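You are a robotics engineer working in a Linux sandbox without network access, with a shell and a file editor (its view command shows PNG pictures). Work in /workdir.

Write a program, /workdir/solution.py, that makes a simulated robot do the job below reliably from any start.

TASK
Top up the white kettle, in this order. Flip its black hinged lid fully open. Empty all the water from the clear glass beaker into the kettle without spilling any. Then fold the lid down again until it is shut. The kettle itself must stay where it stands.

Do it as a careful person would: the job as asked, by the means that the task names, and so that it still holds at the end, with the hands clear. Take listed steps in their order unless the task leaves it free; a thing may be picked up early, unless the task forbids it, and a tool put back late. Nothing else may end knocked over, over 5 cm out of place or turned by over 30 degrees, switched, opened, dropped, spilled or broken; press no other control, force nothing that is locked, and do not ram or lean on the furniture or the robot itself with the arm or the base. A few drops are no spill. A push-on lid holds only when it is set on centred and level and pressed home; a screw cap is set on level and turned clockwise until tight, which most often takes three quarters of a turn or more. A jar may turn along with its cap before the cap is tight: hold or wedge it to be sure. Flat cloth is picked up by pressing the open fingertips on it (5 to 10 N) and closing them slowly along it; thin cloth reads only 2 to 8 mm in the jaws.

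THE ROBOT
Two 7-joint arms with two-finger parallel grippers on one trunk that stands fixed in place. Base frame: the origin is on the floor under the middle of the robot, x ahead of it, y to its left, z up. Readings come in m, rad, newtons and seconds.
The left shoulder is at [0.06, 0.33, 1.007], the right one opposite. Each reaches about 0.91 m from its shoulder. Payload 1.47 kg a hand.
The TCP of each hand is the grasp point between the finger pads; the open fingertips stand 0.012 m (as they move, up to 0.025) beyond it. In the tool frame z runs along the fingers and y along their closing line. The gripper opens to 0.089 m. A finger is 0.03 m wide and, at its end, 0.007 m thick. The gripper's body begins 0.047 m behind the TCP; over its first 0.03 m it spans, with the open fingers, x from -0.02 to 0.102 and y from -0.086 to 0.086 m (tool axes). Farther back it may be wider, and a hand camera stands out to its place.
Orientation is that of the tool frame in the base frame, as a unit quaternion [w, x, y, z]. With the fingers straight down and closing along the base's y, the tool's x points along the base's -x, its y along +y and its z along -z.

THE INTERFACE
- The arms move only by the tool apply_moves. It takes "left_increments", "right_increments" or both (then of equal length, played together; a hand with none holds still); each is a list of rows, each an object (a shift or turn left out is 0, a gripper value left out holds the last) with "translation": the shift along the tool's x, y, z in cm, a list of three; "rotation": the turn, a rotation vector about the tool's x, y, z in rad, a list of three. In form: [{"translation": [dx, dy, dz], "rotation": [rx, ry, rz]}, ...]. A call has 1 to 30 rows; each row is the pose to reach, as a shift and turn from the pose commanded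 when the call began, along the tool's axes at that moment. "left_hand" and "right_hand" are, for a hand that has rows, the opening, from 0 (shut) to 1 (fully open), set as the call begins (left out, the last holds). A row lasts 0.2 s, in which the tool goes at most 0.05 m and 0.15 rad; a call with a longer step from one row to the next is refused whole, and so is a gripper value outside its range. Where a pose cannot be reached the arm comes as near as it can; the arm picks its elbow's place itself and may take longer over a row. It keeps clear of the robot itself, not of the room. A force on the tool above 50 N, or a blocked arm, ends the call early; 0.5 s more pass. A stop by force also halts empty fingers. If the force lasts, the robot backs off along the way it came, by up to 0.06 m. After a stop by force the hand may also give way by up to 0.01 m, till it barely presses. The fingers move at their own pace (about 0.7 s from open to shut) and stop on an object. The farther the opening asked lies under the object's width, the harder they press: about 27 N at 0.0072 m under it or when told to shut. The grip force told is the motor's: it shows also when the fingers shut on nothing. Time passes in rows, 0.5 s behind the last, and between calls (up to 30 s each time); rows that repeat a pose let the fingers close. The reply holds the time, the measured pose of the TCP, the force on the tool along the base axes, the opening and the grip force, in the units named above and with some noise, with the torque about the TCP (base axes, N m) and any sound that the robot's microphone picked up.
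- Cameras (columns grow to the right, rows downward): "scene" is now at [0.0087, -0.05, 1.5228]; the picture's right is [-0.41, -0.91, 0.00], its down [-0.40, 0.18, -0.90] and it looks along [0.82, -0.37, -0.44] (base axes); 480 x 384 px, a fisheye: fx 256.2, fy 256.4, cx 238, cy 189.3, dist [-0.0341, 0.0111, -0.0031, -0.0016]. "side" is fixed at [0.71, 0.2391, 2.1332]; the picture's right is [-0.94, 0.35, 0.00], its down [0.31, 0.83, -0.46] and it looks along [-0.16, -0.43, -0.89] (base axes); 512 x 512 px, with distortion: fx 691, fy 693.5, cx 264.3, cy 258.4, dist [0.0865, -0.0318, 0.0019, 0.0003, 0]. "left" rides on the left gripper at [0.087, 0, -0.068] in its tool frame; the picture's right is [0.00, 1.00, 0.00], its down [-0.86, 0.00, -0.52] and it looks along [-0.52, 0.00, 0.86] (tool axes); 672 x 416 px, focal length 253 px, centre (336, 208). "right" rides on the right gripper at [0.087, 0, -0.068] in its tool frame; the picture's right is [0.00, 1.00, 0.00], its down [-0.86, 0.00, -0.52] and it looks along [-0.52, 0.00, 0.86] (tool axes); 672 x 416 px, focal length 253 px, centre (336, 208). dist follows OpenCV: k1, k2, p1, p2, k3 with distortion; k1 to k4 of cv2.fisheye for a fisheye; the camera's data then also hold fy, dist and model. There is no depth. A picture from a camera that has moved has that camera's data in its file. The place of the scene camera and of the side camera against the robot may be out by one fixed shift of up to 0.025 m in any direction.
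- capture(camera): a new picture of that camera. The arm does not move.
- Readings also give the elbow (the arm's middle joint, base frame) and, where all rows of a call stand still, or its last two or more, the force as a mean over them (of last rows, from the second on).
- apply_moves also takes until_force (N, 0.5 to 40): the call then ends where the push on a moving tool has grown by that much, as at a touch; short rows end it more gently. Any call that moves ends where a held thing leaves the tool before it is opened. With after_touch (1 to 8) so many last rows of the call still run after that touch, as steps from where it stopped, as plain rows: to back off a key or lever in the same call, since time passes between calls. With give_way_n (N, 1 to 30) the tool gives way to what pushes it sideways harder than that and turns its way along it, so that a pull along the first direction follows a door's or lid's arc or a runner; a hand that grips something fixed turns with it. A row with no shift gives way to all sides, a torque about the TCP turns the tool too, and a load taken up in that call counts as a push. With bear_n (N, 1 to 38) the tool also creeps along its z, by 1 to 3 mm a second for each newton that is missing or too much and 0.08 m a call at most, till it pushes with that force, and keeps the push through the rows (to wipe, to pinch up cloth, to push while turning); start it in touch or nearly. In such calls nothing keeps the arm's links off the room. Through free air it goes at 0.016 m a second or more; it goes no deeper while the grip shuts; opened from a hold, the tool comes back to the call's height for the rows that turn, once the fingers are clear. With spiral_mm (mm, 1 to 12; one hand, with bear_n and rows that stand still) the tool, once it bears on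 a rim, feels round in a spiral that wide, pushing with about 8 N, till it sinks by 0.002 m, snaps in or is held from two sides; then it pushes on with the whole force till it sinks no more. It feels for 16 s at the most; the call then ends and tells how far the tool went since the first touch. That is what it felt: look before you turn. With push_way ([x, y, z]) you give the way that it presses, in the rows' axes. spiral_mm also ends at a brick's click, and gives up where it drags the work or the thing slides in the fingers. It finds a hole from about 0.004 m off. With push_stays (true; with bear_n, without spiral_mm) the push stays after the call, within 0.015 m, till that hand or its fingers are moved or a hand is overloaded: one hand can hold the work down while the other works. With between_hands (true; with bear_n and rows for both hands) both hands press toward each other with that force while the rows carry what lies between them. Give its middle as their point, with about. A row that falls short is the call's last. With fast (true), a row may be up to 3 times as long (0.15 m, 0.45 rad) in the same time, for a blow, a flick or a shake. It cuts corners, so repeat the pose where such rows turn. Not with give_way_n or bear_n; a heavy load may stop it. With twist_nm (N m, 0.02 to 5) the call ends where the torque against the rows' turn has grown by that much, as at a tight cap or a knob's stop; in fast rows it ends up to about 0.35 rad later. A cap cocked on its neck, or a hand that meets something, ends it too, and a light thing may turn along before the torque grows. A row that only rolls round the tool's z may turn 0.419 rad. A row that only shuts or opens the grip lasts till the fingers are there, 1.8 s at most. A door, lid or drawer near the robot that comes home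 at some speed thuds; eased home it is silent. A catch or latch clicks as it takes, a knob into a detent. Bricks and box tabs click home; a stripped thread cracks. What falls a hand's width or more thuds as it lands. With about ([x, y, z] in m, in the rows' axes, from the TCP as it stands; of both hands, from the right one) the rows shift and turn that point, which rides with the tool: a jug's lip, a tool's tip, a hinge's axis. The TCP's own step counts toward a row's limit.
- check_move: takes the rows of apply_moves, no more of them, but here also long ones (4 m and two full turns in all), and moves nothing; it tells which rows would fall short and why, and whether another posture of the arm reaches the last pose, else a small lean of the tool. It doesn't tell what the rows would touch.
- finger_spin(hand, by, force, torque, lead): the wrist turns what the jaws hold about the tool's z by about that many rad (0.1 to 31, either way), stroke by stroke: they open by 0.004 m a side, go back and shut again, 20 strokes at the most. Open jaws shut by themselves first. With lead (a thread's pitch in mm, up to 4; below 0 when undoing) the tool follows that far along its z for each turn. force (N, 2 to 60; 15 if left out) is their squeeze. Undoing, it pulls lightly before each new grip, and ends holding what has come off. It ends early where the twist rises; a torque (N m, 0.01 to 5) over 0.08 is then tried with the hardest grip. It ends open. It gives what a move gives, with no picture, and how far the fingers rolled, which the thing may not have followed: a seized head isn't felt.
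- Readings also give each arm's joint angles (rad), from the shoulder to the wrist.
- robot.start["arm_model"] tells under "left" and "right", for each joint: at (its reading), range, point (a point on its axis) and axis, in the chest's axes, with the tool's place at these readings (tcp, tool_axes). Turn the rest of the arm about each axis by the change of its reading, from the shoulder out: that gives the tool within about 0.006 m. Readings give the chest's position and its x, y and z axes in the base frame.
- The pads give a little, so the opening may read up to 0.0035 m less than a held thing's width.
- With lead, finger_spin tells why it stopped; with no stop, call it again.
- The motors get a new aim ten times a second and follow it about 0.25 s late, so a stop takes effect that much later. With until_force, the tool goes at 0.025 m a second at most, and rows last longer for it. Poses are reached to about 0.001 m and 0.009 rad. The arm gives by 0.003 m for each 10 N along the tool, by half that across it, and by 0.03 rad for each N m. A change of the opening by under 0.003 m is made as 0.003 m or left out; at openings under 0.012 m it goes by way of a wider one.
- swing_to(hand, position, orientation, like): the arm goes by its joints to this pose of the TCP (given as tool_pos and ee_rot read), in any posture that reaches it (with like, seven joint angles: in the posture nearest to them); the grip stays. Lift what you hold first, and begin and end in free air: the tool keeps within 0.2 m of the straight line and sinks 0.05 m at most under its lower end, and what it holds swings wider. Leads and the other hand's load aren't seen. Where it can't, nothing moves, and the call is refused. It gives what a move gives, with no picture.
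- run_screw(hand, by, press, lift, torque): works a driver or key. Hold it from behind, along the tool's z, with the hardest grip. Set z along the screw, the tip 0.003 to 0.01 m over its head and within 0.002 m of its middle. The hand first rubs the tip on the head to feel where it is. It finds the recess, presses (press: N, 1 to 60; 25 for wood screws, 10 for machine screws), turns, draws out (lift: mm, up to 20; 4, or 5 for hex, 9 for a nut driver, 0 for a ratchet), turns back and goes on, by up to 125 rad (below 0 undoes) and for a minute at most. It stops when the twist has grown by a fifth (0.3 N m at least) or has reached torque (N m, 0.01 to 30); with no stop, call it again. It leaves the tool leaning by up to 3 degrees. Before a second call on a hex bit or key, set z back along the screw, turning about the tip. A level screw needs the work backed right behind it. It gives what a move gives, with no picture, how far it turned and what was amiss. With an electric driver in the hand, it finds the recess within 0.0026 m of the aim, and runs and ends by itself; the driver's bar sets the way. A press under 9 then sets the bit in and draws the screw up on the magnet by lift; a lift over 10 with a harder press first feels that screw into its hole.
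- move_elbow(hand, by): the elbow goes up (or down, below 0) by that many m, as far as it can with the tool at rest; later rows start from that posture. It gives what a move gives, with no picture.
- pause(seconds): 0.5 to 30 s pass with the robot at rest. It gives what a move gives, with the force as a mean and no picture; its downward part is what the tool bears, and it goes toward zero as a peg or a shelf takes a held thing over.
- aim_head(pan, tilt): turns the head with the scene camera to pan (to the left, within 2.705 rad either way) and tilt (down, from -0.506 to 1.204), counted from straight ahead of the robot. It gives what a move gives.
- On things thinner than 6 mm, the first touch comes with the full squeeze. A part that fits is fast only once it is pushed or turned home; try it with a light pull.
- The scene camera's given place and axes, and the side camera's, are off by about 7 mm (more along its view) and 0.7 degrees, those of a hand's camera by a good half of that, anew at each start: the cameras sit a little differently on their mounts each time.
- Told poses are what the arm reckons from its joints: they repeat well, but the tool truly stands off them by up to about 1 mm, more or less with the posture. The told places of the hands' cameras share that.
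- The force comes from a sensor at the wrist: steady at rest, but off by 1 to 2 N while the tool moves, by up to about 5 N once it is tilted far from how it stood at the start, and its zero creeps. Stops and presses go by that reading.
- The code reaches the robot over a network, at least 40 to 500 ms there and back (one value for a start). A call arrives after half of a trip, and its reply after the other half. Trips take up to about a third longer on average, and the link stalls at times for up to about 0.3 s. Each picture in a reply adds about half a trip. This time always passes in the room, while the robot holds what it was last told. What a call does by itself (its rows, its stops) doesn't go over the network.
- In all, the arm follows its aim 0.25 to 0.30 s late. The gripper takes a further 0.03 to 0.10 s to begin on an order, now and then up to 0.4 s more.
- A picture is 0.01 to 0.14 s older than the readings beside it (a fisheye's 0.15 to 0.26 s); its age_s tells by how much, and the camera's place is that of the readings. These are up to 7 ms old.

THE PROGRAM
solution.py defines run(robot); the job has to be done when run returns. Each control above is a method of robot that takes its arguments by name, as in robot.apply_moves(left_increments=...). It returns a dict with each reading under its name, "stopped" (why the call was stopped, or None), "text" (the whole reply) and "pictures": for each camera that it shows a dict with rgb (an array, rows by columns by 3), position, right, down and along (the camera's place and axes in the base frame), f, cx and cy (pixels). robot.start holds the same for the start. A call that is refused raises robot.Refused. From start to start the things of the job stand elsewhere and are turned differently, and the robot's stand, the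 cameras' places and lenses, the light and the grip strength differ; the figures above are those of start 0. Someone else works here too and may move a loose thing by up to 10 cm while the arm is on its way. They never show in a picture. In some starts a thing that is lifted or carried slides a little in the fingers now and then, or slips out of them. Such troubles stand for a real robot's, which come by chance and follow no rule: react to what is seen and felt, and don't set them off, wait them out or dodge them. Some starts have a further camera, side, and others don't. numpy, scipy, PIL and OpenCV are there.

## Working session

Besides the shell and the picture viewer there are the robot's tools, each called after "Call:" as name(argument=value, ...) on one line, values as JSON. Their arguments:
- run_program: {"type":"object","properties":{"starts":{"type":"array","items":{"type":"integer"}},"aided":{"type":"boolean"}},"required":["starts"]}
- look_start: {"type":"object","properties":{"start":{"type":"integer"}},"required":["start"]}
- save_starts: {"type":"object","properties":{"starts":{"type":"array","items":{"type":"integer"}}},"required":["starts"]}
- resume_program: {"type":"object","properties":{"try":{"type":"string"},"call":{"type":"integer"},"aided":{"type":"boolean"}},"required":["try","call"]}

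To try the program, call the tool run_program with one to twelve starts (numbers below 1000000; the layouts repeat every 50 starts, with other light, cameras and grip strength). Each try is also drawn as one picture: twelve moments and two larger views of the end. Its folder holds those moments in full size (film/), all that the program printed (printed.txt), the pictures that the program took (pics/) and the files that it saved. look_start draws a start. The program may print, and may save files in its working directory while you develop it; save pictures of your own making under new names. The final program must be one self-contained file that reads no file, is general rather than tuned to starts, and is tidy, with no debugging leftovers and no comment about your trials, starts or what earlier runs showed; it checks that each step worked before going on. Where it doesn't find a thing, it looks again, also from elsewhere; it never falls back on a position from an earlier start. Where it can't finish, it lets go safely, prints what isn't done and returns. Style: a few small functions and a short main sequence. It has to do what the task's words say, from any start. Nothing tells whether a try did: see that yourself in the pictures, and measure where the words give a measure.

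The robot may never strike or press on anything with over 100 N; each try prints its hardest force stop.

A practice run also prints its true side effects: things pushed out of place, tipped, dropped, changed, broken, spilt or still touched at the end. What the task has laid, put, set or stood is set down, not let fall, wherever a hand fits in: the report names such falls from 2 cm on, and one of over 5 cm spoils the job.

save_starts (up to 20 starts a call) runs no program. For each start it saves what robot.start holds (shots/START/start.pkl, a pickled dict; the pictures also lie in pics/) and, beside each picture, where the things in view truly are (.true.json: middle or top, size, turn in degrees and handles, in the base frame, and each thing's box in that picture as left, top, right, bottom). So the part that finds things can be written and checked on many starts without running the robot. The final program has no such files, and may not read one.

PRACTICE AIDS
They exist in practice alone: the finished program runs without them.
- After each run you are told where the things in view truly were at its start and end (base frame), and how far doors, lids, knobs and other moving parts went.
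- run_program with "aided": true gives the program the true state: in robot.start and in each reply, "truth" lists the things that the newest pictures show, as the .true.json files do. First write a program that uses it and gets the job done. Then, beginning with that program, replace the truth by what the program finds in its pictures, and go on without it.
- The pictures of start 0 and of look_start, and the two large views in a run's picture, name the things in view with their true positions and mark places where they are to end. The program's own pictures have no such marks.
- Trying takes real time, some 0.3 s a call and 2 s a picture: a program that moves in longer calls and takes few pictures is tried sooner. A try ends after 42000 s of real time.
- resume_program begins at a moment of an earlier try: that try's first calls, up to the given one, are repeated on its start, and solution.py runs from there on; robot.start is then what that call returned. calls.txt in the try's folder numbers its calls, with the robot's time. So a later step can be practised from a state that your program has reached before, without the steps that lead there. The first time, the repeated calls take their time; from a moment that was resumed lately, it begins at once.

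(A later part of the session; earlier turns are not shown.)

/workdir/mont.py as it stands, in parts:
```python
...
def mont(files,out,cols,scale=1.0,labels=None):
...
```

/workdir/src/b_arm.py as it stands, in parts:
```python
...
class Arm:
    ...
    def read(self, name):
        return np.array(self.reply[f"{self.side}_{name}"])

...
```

```bash
cd /workdir; cat src/b_arm.py src/c_plan.py
```

```text
# ---------------------------------------------------------------- the arms

class Arm:
    """One arm: its kinematic model, its last readings and its moves."""

    def __init__(self, robot, side):
        self.robot, self.side, self.reply = robot, side, robot.start
        model = robot.start["arm_model"][side]
        chest, origin = np.array(robot.start["chest axes"]), np.array(robot.start["chest position"])
        self.axes = np.array(model["axis"]) @ chest
        self.axes /= np.linalg.norm(self.axes, axis=1, keepdims=True)
        self.points = np.array(model["point"]) @ chest + origin
        self.zero, (self.low, self.high) = np.array(model["at"]), np.array(model["range"]).T
        self.tool = shift(*(model["tcp"] @ chest + origin))
        self.tool[:3, :3] = Rotation.from_matrix((model["tool_axes"] @ chest).T).as_matrix()
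        self.shoulder = self.points[0]
        self.commanded = self.pose

    def read(self, name):
        return np.array(self.reply[f"{self.side}_{name}"])

    @property
    def pose(self):
        pose = shift(*self.read("tool_pos"))
        pose[:3, :3] = Rotation.from_quat(np.roll(self.read("ee_rot"), -1)).as_matrix()
        return pose

    def forward(self, joints):
        """Tool poses, joint axes and joint points for rows of joint angles."""
        spin, offset = np.tile(np.eye(3), (len(joints), 1, 1)), np.zeros((len(joints), 3))
        axes, points = [], []
        for axis, point, angle in zip(self.axes, self.points, (joints - self.zero).T[..., None, None]):
            axes.append(spin @ axis)
            points.append(spin @ point + offset)
            cross = np.cross(np.eye(3), axis)
            spin = spin @ (np.eye(3) + np.sin(angle) * cross + (1 - np.cos(angle)) * (cross @ cross))
            offset = points[-1] - spin @ point
        moved = shift(*offset.T)
        moved[:, :3, :3] = spin
        return moved @ self.tool, np.stack(axes, 1), np.stack(points, 1)

    def rehearse(self, paths, solids, joints):
        """Follow the paths with the model, from these joints. Returns what each costs in
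        nearness to the arm's limits, in sudden joint turns and in room for the forearm."""
        joints = np.broadcast_to(joints, (len(paths), 7))
        cost, forearm = np.zeros(len(paths)), []
        for goal in np.swapaxes(paths, 0, 1):
            before, errors = joints, []
            for _ in range(4):
                tool, axes, points = self.forward(joints)
                twist = (tool[:, :3, :3] @ rotation_between(tool, goal)[..., None])[..., 0]
                error = np.c_[goal[:, :3, 3] - tool[:, :3, 3], 0.3 * twist]
                errors.append(np.linalg.norm(error, axis=1))
                effect = np.concatenate([np.cross(axes, tool[:, None, :3, 3] - points), 0.3 * axes], 2)
                damped = np.swapaxes(effect, 1, 2) @ effect + 2e-4 * np.eye(6)
                step = (effect @ np.linalg.solve(damped, error[..., None]))[..., 0]
                joints = joints + step / np.maximum(np.abs(step).max(1, keepdims=True) / 0.4, 1)
            margin = np.minimum(joints - self.low, self.high - joints).min(1)
            rush = np.abs(joints - before).max(1) / (errors[0] + 0.01)
            stretch = np.clip((1.15 - joints[:, 3]) / 0.7, 0, 1)
            cost = np.maximum(cost, 8 * np.clip(1 - margin / 0.5, 0, 2) ** 2 + 8 * stretch ** 2
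                              + 0.15 * np.clip(rush - 6, 0, 6) ** 2 + 500 * np.clip(errors[-1] - 0.002, 0, None))
            forearm += [points[:, 3] + part * (points[:, 4] - points[:, 3]) for part in (0, 0.25, 0.5, 0.75, 1)]
        return cost + crowding(distance(np.stack(forearm, 1), solids).min(1) - 0.065)

    def rows(self, poses):
        shifts = (np.linalg.inv(self.commanded) @ poses)[:, :3, 3] * 100
        return {f"{self.side}_increments": [{"translation": t.tolist(), "rotation": r.tolist()}
                                            for t, r in zip(shifts, rotation_between(self.commanded, poses))]}

    def play(self, poses, **options):
        """One call of rows. Returns whether it ran to its end."""
        self.reply = self.robot.apply_moves(**self.rows(poses), **options)
        missed = np.linalg.norm(self.pose[:3, 3] - poses[-1, :3, 3])
        self.commanded = self.pose if self.reply["stopped"] or missed > 0.004 else poses[-1]
        return not self.reply["stopped"] and missed < 0.012

    def follow(self, path, step=0.035, turn_step=0.11, **options):
        """Move along a path, or straight to one pose, through free air."""
        poses = eased(np.r_[self.commanded[None], np.reshape(path, (-1, 4, 4))], step, turn_step)
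        for part in np.array_split(poses, (len(poses) + 29) // 30):
            if not self.play(part, **options):
                raise Failed(f"the {self.side} arm stopped short ({self.reply['stopped'] or 'out of reach'})")

    def feel(self, path, force):
        """Creep along a short path until the push grows by force. Returns whether it did."""
        poses = eased(np.r_[self.commanded[None], np.reshape(path, (-1, 4, 4))], 0.002, 0.03)
        parts = np.array_split(poses, (len(poses) + 29) // 30)
        return not all(self.play(part, until_force=force) for part in parts)

    def jaws(self, width):
        """Drive the fingers toward this opening and return the one reached."""
        self.play(self.commanded[None], **{f"{self.side}_hand": width / JAW_SPAN})
        return float(self.read("opening"))

    def rest(self, seconds=0.5):
        """Hold still and return the mean force on the tool."""
        self.reply = self.robot.pause(seconds=seconds)
        return self.read("wrist_force")

    def raised(self, toward):
        """Joints and tool pose with the hand high and near the shoulder, looking at a pose or along a heading."""
        heading = bearing(toward[:3, 3] - self.shoulder) if np.ndim(toward) else toward
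        joints = np.array([heading * np.sign(self.axes[0, Z]), -0.75, 0, 1.9, 0, 1.05, 0])
        return joints, self.forward(joints[None])[0][0]

    def go_home(self, toward):
        joints, goal = self.raised(toward)
        quaternion = np.roll(Rotation.from_matrix(goal[:3, :3]).as_quat(), 1)
        self.reply = self.robot.swing_to(hand=self.side, position=goal[:3, 3].tolist(),
                                         orientation=quaternion.tolist(), like=joints.tolist())
        self.commanded = goal
        if self.reply["stopped"] or np.linalg.norm(self.pose[:3, 3] - goal[:3, 3]) > 0.01:
            self.commanded = self.pose
            raise Failed(f"the {self.side} arm was held up in a swing")


# ---------------------------------------------------------------- planning

def search(cost_of, bounds, guess=None):
    """The cheapest settings within the bounds, as (cost, settings), by sampling round the best so far."""
    low, high = np.array(bounds).T
    random = np.random.default_rng(0)
    tries = random.uniform(low, high, (900, len(low)))
    if guess is not None:
        tries[:300] = np.clip(guess + random.normal(size=(300, len(low))) * 0.03 * (high - low), low, high)
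    for spread in (0.15, 0.12, 0.09, 0.07, 0.05, 0.035, 0.025):
        best = tries[np.argsort(cost_of(tries.T))[:20]]
        near = np.repeat(best, 10, 0) + random.normal(size=(200, len(low))) * spread * (high - low)
        tries = np.clip(np.r_[best, near], low, high)
    cost = cost_of(tries.T)
    return cost.min(), tries[cost.argmin()]


def lifted(pose, height):
    return shift(z=np.maximum(height - pose[..., Z, 3], 0)) @ pose


LID_BOUNDS = [(-4, 4), (0, 1.65), (0, 1.65), (0.05, 0.6)]


def knob_hold(kettle, style, angle):
    """Tool pose on the knob with the lid at angle. The style gives the fingers' heading over the lid
    and their pitch with it shut and open: the knob pivots between the pads by the difference."""
    heading, shut, opened, _ = style
    pitch = shut + (opened - shut) * angle / LID_OPEN
    return lid_frame(kettle, angle) @ shift(*KNOB) @ aim(heading, pitch) @ shift(0.006, 0, -0.019)


def knob_route(home, kettle, style, angle):
    """The stops from home to the knob."""
    hold = knob_hold(kettle, style, angle)
    near = shift(*0.02 * lid_frame(kettle, angle)[:3, Z]) @ hold @ shift(z=-0.04)
    return [home, blend(lifted(near @ shift(z=-0.03), 1.2 + 0.1 * np.sin(angle)), home, style[3]), near, hold]


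def plan_lid(arm, kettle, start, end, others):
    """The best style for this arm to take the lid from start to end, as (cost, style)."""
    joints, home = arm.raised(kettle)

    def cost_of(style):
        come, leave = legs(knob_route(home, kettle, style, start), 4), legs(knob_route(home, kettle, style, end)[::-1], 4)
        angles = np.linspace(start, end, 8)
        arc = np.stack([knob_hold(kettle, style, angle) for angle in angles], 1)
        near = np.min([clearance(arc[:, [i]], hand_balls(0.055, False), kettle_solids(kettle, angle) + others)
                       for i, angle in enumerate(angles)], 0)
        far = np.minimum(clearance(come[:, :8], hand_balls(JAW_SPAN), kettle_solids(kettle, start) + others),
                         clearance(leave[:, 3:], hand_balls(0.055), kettle_solids(kettle, end) + others))
        strain = arm.rehearse(np.concatenate([come, arc, leave], 1), kettle_solids(kettle) + others, joints)
        return strain + crowding(near + 0.004) + crowding(far) + 3 * (style[1] - style[2]) ** 2

    return search(cost_of, LID_BOUNDS)


POUR_BOUNDS = [(-2, 2), (-1, 1), (-1.8, 1.8), (0.015, 0.15), (-0.018, -0.004), (-0.15, 0.15), (-0.15, 0.15), (0, 0.12)]
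GRASP_BOUNDS = [(-1.2, 1.2), (rad(20), rad(42))]


def tipped(arm, kettle, style, tilt):
    """Pose of the beaker with its lip over the kettle's mouth. The style gives the hand's heading, its
    swivel while tipping, the lip's place on the rim, its least height and its shift toward the spout."""
    facing, swivel, lip, least, aside = style[:5]
    heading = bearing(kettle[:3, 3] - arm.shoulder) + facing + lip + swivel * (tilt / rad(70) - 1)
    height = np.maximum(least, 0.016 + min(0.05 / np.tan(tilt), BEAKER_HEIGHT * np.cos(tilt)))
    throw = STREAM_SPEED * np.sqrt(2 * height / 9.81)
    mouth = kettle @ shift(aside, 0, KETTLE_HEIGHT + height) @ turn(Z, heading - bearing(kettle[:3, X]))
    return mouth @ shift(-throw / 2) @ turn(Y, tilt) @ shift(-BEAKER_RADIUS) @ turn(Z, -lip)


def carry_route(arm, beaker, kettle, style):
    """The beaker's stops from its place on the bench to the start of the pour."""
    first = tipped(arm, kettle, style, FIRST_TILT)
    high = lifted(beaker, BENCH_Z + KETTLE_HEIGHT + BEAKER_HEIGHT + 0.02 + style[7])
    level = first @ turn(Z, style[2]) @ turn(Y, -FIRST_TILT) @ turn(Z, -style[2])
    return [beaker, high, lifted(shift(style[5], style[6]) @ level, high[..., Z, 3]), first]


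def pour_cost(arm, joints, come, beaker, grip, kettle, style, others):
    """Cost of going along come, then carrying the beaker to the kettle and tipping it."""
    pour = np.stack([tipped(arm, kettle, style, tilt) for tilt in np.linspace(FIRST_TILT, FULL_TILT, 9)[1:]], 1)
    stops = carry_route(arm, beaker, kettle, style)
    glass = np.concatenate([legs(stops[:2], 3), legs(stops[1:3], 6), legs(stops[2:], 3), pour], 1)
    tool, solids = glass @ grip[..., None, :, :], kettle_solids(kettle, LID_OPEN) + others
    room = np.minimum(clearance(tool[:, 2:], hand_balls(2 * BEAKER_RADIUS), solids),
                      clearance(glass[:, 2:], glass_balls(), solids))
    strain = arm.rehearse(np.concatenate(come + [tool], 1), solids, joints)
    return strain + crowding(room) + 40 * style[3] + 0.5 * style[1] ** 2 + 3 * np.hypot(style[5], style[6]) + 3 * style[7]


def plan_pour(arm, beaker, grip, kettle, others, guess):
    """The best style to pour from the beaker that the arm holds, as (cost, style)."""
    joints = arm.read("joint angles")
    return search(lambda style: pour_cost(arm, joints, [], beaker, grip, kettle, style, others), POUR_BOUNDS, guess)


def grasp(arm, beaker, facing, pitch):
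    """The beaker's pose turned with its x away from the hand, and the tool's pose in that frame."""
    turned = shift(*beaker[:3, 3]) @ turn(Z, bearing(beaker[:3, 3] - arm.shoulder) + facing)
    return turned, shift(z=-0.038) @ aim(0, pitch) @ shift(z=-0.001)


def grasp_route(home, hold):
    near = shift(z=0.02) @ hold @ shift(z=-0.085)
    return [home, blend(lifted(near, 1.2), home, 0.15), near, hold]


def plan_grasp(arm, beaker, kettle, others):
    """The best way for this arm to take the beaker and pour, as (cost, facing, pitch and pouring style)."""
    joints, home = arm.raised(beaker)

    def cost_of(settings):
        turned, grip = grasp(arm, beaker, *settings[:2])
        come = legs(grasp_route(home, turned @ grip), 4)
        room = clearance(come, hand_balls(JAW_SPAN), kettle_solids(kettle, LID_OPEN) + others)
        return (crowding(room + 0.005) + 0.3 * settings[0] ** 2
                + pour_cost(arm, joints, [come], turned, grip, kettle, settings[2:], others))

    return search(cost_of, GRASP_BOUNDS + POUR_BOUNDS)
```

```bash
cd /workdir; for f in dev/lib.py dev/dbg.py dev/vis.py mk.sh dev/tplan.py dev/e4.py mont.py; do echo "=== $f"; cat $f; done
```

```text
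=== dev/lib.py
import sys,glob,pickle,json,time
sys.path.insert(0,'/workdir')
for f in sorted(glob.glob('/workdir/src/[a-y]_*.py')): exec(compile(open(f).read(),f,'exec'))
from mont import mont
np.set_printoptions(precision=3,suppress=True,linewidth=180)
def shot(s):
    d=pickle.load(open(f'/workdir/shots/{s}/start.pkl','rb')); T={}
    for f in glob.glob(f'/workdir/shots/{s}/pics/*.true.json'):
        for t in json.load(open(f))['things']: T[t['name']]=t
    return d,T
def true_poses(T):
    l=T['kettle lid']; yaw=rad(T['kettle']['yaw']); p=np.array(l['pivot'])
    k=shift(p[0],p[1],0.9)@turn(Z,yaw)@shift(-HINGE[0]); b=T['glass beaker']['centre']
    return k,shift(b[0],b[1],b[2]+0.046)
class Fake:
    def __init__(s,d): s.start=d
=== dev/dbg.py
import pickle
PICS=[]
def cap(robot,c,tag='',arm=None):
    r=robot.capture(camera=c); p=dict(r['pictures'][c]); p['tag']=tag; p['cam']=c; p['truth']=r.get('truth')
    if arm is not None: p['tool']=arm.pose; p['opening']=float(arm.read('opening'))
    PICS.append(p); pickle.dump(PICS,open('pics.pkl','wb')); return p
def truth(r): return {x['name']:x for x in r['truth']}
def true_poses(T):
    l=T['kettle lid']; yaw=rad(T['kettle']['yaw']); p=np.array(l['pivot'])
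    k=shift(p[0],p[1],0.9)@turn(Z,yaw)@shift(-HINGE[0]); b=T['glass beaker']['centre']
    return k,shift(b[0],b[1],b[2]+0.046)
np.set_printoptions(precision=3,suppress=True,linewidth=180)
=== dev/vis.py
import sys; sys.path.insert(0,'/workdir'); sys.path.insert(0,'/workdir/dev')
from base import *
from mont import mont
def proj(p,X):
    d=np.asarray(X)-p['position']; x=d@p['right'];y=d@p['down'];z=d@p['along']
    return np.stack([p['cx']+p['f']*x/z,p['cy']+p['f']*y/z],-1)
def circ(c,r,n=90):
    a=np.linspace(0,2*np.pi,n,endpoint=False); return np.asarray(c)+r*np.c_[np.cos(a),np.sin(a),0*a]
def crop(p,centre,half,zoom,curves=(),gamma=1):
    u=proj(p,centre) if len(centre)==3 else np.array(centre); 
    M=np.array([[zoom,0,-zoom*(u[0]-half)],[0,zoom,-zoom*(u[1]-half)]],float)
    im=cv2.warpAffine(np.ascontiguousarray(p['rgb'][:,:,::-1]),M,(int(2*half*zoom),)*2,flags=cv2.INTER_CUBIC)
    im=(255*(im/255.)**gamma).astype(np.uint8)
    for X,col in curves:
        for q in proj(p,X): cv2.circle(im,tuple(np.round(M@[q[0]-.5,q[1]-.5,1]).astype(int)),1,col,-1)
    return im
import json,glob
def shot(s):
    d=pickle.load(open(f'/workdir/shots/{s}/start.pkl','rb')); T={}
    for f in glob.glob(f'/workdir/shots/{s}/pics/*.true.json'):
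        for t in json.load(open(f))['things']: T[t['name']]=t
    return d,T
=== mk.sh
#!/bin/bash
cd /workdir; (cat src/a_*.py src/b_*.py src/c_*.py dev/dbg.py dev/model39.py; echo "$2"; cat dev/$1.py) > solution.py; date +%T
=== dev/tplan.py
exec(open('/workdir/dev/lib.py').read())
for s in range(int(sys.argv[1]),40,2):
    d,T=shot(s); K,B=true_poses(T); out=f'{s:2d} yaw {T["kettle"]["yaw"]:4.0f} '
    t=time.time(); arms=[Arm(Fake(d),x) for x in('left','right')]
    for a0,a1 in((0,LID_OPEN),(LID_OPEN,0)):
        R=[plan_lid(a,K,a0,a1,beaker_solids(B)) for a in arms]; i=np.argmin([r[0] for r in R]); out+=f'| {"LR"[i]} {R[i][0]:4.1f} '+','.join(f'{v:.0f}' for v in np.degrees(R[i][1][:3]))
    t1=time.time()-t
    R=[plan_grasp(a,B,K,[]) for a in arms]; i=np.argmin([r[0] for r in R]); x=R[i][1]
    out+=f'|| {"LR"[i]} {R[i][0]:4.1f} '+','.join(f'{v:.0f}' for v in np.degrees(x[:5]))+f' H{x[5]:.3f} ox{x[6]:.3f}'
    print(out,f'{t1:.0f} {time.time()-t-t1:.0f}',flush=True)
=== dev/e4.py
def pourpose(K,heading,lip,tilt,along,gap,side=0):
    back=0.056+along
    over=np.minimum(back/np.tan(max(tilt,0.05)),BEAKER_HEIGHT*np.cos(tilt))
    return shift(K[0,3],K[1,3],0.9+KETTLE_HEIGHT+max(gap,0.008+max(over,0)))@turn(Z,heading)@shift(along,side)@turn(Y,tilt)@shift(-RIM_RADIUS)@turn(Z,-lip)
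def run(robot):
    robot.start.setdefault('arm_model',MODEL)
    K=shift(0.6087,-0.0739,0.9)@turn(Z,rad(42)); a=Arm(robot,'right'); grip=beaker_grip(rad(25))
    P=lambda t: pourpose(K,rad(125),rad(40),t,ALONG,GAP)@grip
    a.follow([P(x) for x in np.linspace(0,rad(T0),8)],0.01,0.06); print(a.rest())
    n=int((T1-T0)/RATE/0.2)
    ts=np.linspace(rad(T0),rad(T1),n+1)[1:]
    for part in np.array_split(ts,(n+29)//30): a.play(np.array([P(x) for x in part]))
    print(a.rest(2),a.read('mean force'))
    a.follow([P(x) for x in np.linspace(rad(T1),0,12)]); print('after',a.rest(1),a.read('mean force')); p=cap(robot,'right','after',a); print(truth(p)['glass beaker'])
=== mont.py
import sys,cv2,numpy as np
def mont(files,out,cols,scale=1.0,labels=None):
    ims=[cv2.imread(f) if isinstance(f,str) else f for f in files]
    ims=[cv2.resize(i,None,fx=scale,fy=scale,interpolation=cv2.INTER_AREA if scale<1 else cv2.INTER_CUBIC) for i in ims]
    h=max(i.shape[0] for i in ims);w=max(i.shape[1] for i in ims)
    rows=(len(ims)+cols-1)//cols
    M=np.zeros((rows*h,cols*w,3),np.uint8)
    for n,i in enumerate(ims):
        i=i.copy()
        if labels: cv2.putText(i,str(labels[n]),(5,20),0,0.6,(0,0,255),2)
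        M[n//cols*h:n//cols*h+i.shape[0],n%cols*w:n%cols*w+i.shape[1]]=i
    cv2.imwrite(out,M)
```

```bash
cd /workdir; ls shots/0 shots/0/pics; cat shots/0/pics/000_scene.true.json | head -c 3000; echo; python3 -c "
from mont import mont
mont([f'shots/{s}/pics/000_{c}.png' for s in (0,7,13) for c in ('scene','left','right')],'v/m.png',3,0.9)
"
```

```text
shots/0:
pics
start.pkl

shots/0/pics:
000_left.json
000_left.png
000_left.true.json
000_right.json
000_right.png
000_right.true.json
000_scene.json
000_scene.png
000_scene.true.json
000_side.json
000_side.png
000_side.true.json
{"time_s": 0.0, "things": [{"name": "kettle lid", "centre": [0.595, -0.137, 1.099], "handles": [[0.58, -0.144, 1.122]], "moves": "turns", "axis": [-0.42, 0.91, 0.0], "pivot": [0.648, -0.113, 1.099], "now": -0.0, "shut_open": [0.0, 82.0], "box": [162, 218, 203, 244]}, {"name": "glass beaker", "centre": [0.782, -0.497, 0.946], "size": [0.072, 0.07, 0.092], "yaw": -134.0, "tilt": 0, "foot_top_z": [0.9, 0.992], "box": [250, 204, 267, 229]}, {"name": "kettle", "centre": [0.621, -0.126, 0.998], "size": [0.219, 0.156, 0.196], "yaw": 25.0, "tilt": 0, "foot_top_z": [0.9, 1.096], "handles": [[0.706, -0.086, 1.013]], "box": [157, 219, 214, 296]}]}
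```

View /workdir/v/m.png

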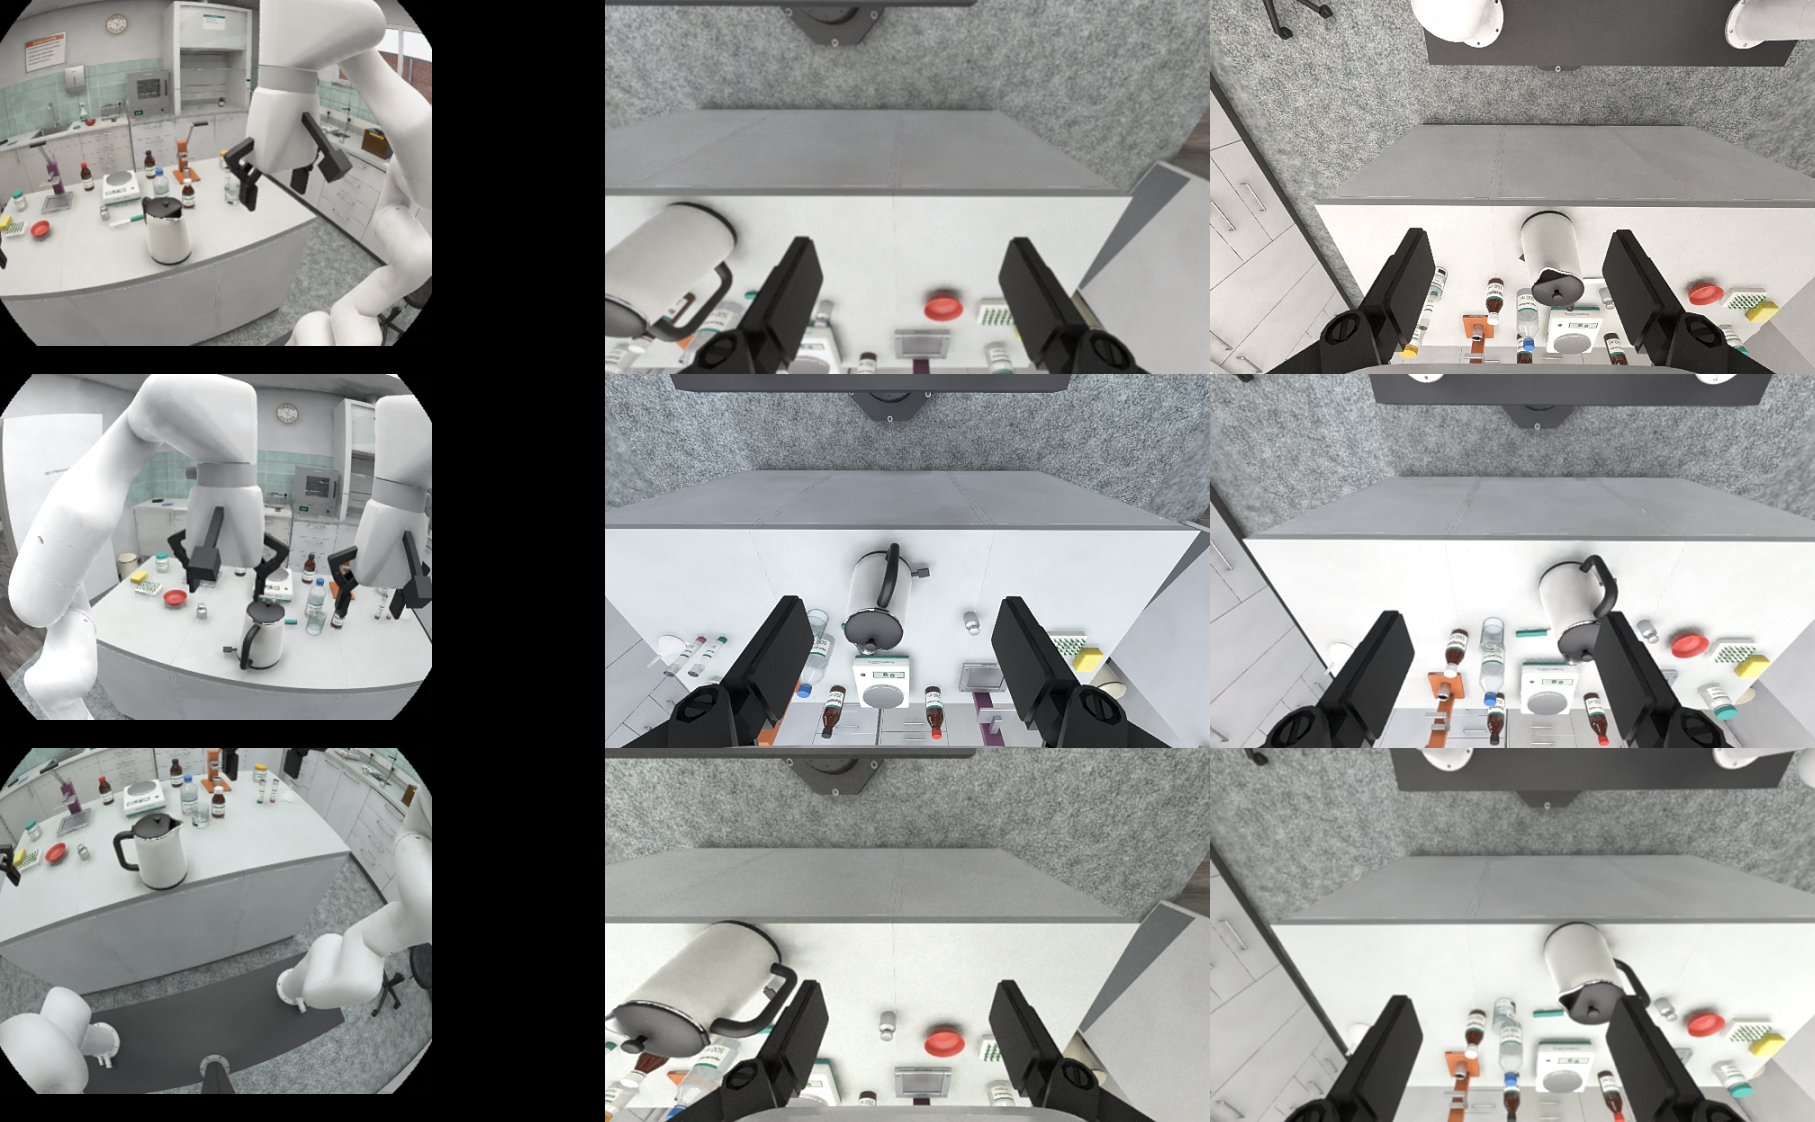

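```bash
cd /workdir; export OMP_NUM_THREADS=1; python3 -c "
exec(open('dev/lib.py').read())
ims=[];lab=[]
for r in ('004_start0','006_start7','008_start39'):
    P=pickle.load(open(f'runs/{r}/pics.pkl','rb'))
    print(r,[(p['tag'],p['cam']) for p in P])
    for p in P:
        if p['cam'] in('left','right'): ims.append(p['rgb'][:,:,::-1].copy()); lab.append(r[:3]+p['tag'])
mont(ims[:16],'v/m.png',4,0.72,lab[:16]); print(len(ims)); print(P[0].keys())
"
```

```text
004_start0 [('', 'right'), ('', 'right'), ('', 'right'), ('', 'right'), ('', 'right'), ('', 'right'), ('', 'right'), ('', 'right'), ('', 'right')]
006_start7 [('', 'left'), ('', 'left'), ('', 'left'), ('', 'left'), ('', 'left'), ('', 'left'), ('', 'scene')]
008_start39 [('near', 'right'), ('at', 'right'), ('gripped', 'right'), ('over', 'right'), ('t30', 'right'), ('t40', 'right'), ('t50', 'right'), ('t60', 'right'), ('t70', 'right'), ('t80', 'right'), ('t85', 'right'), ('t90', 'right'), ('t95', 'right'), ('t100', 'right'), ('t105', 'right'), ('t115', 'right'), ('after', 'right')]
32
dict_keys(['position', 'right', 'down', 'along', 'f', 'cx', 'cy', 'age_s', 'rgb', 'tag', 'cam', 'truth', 'tool', 'opening'])
```

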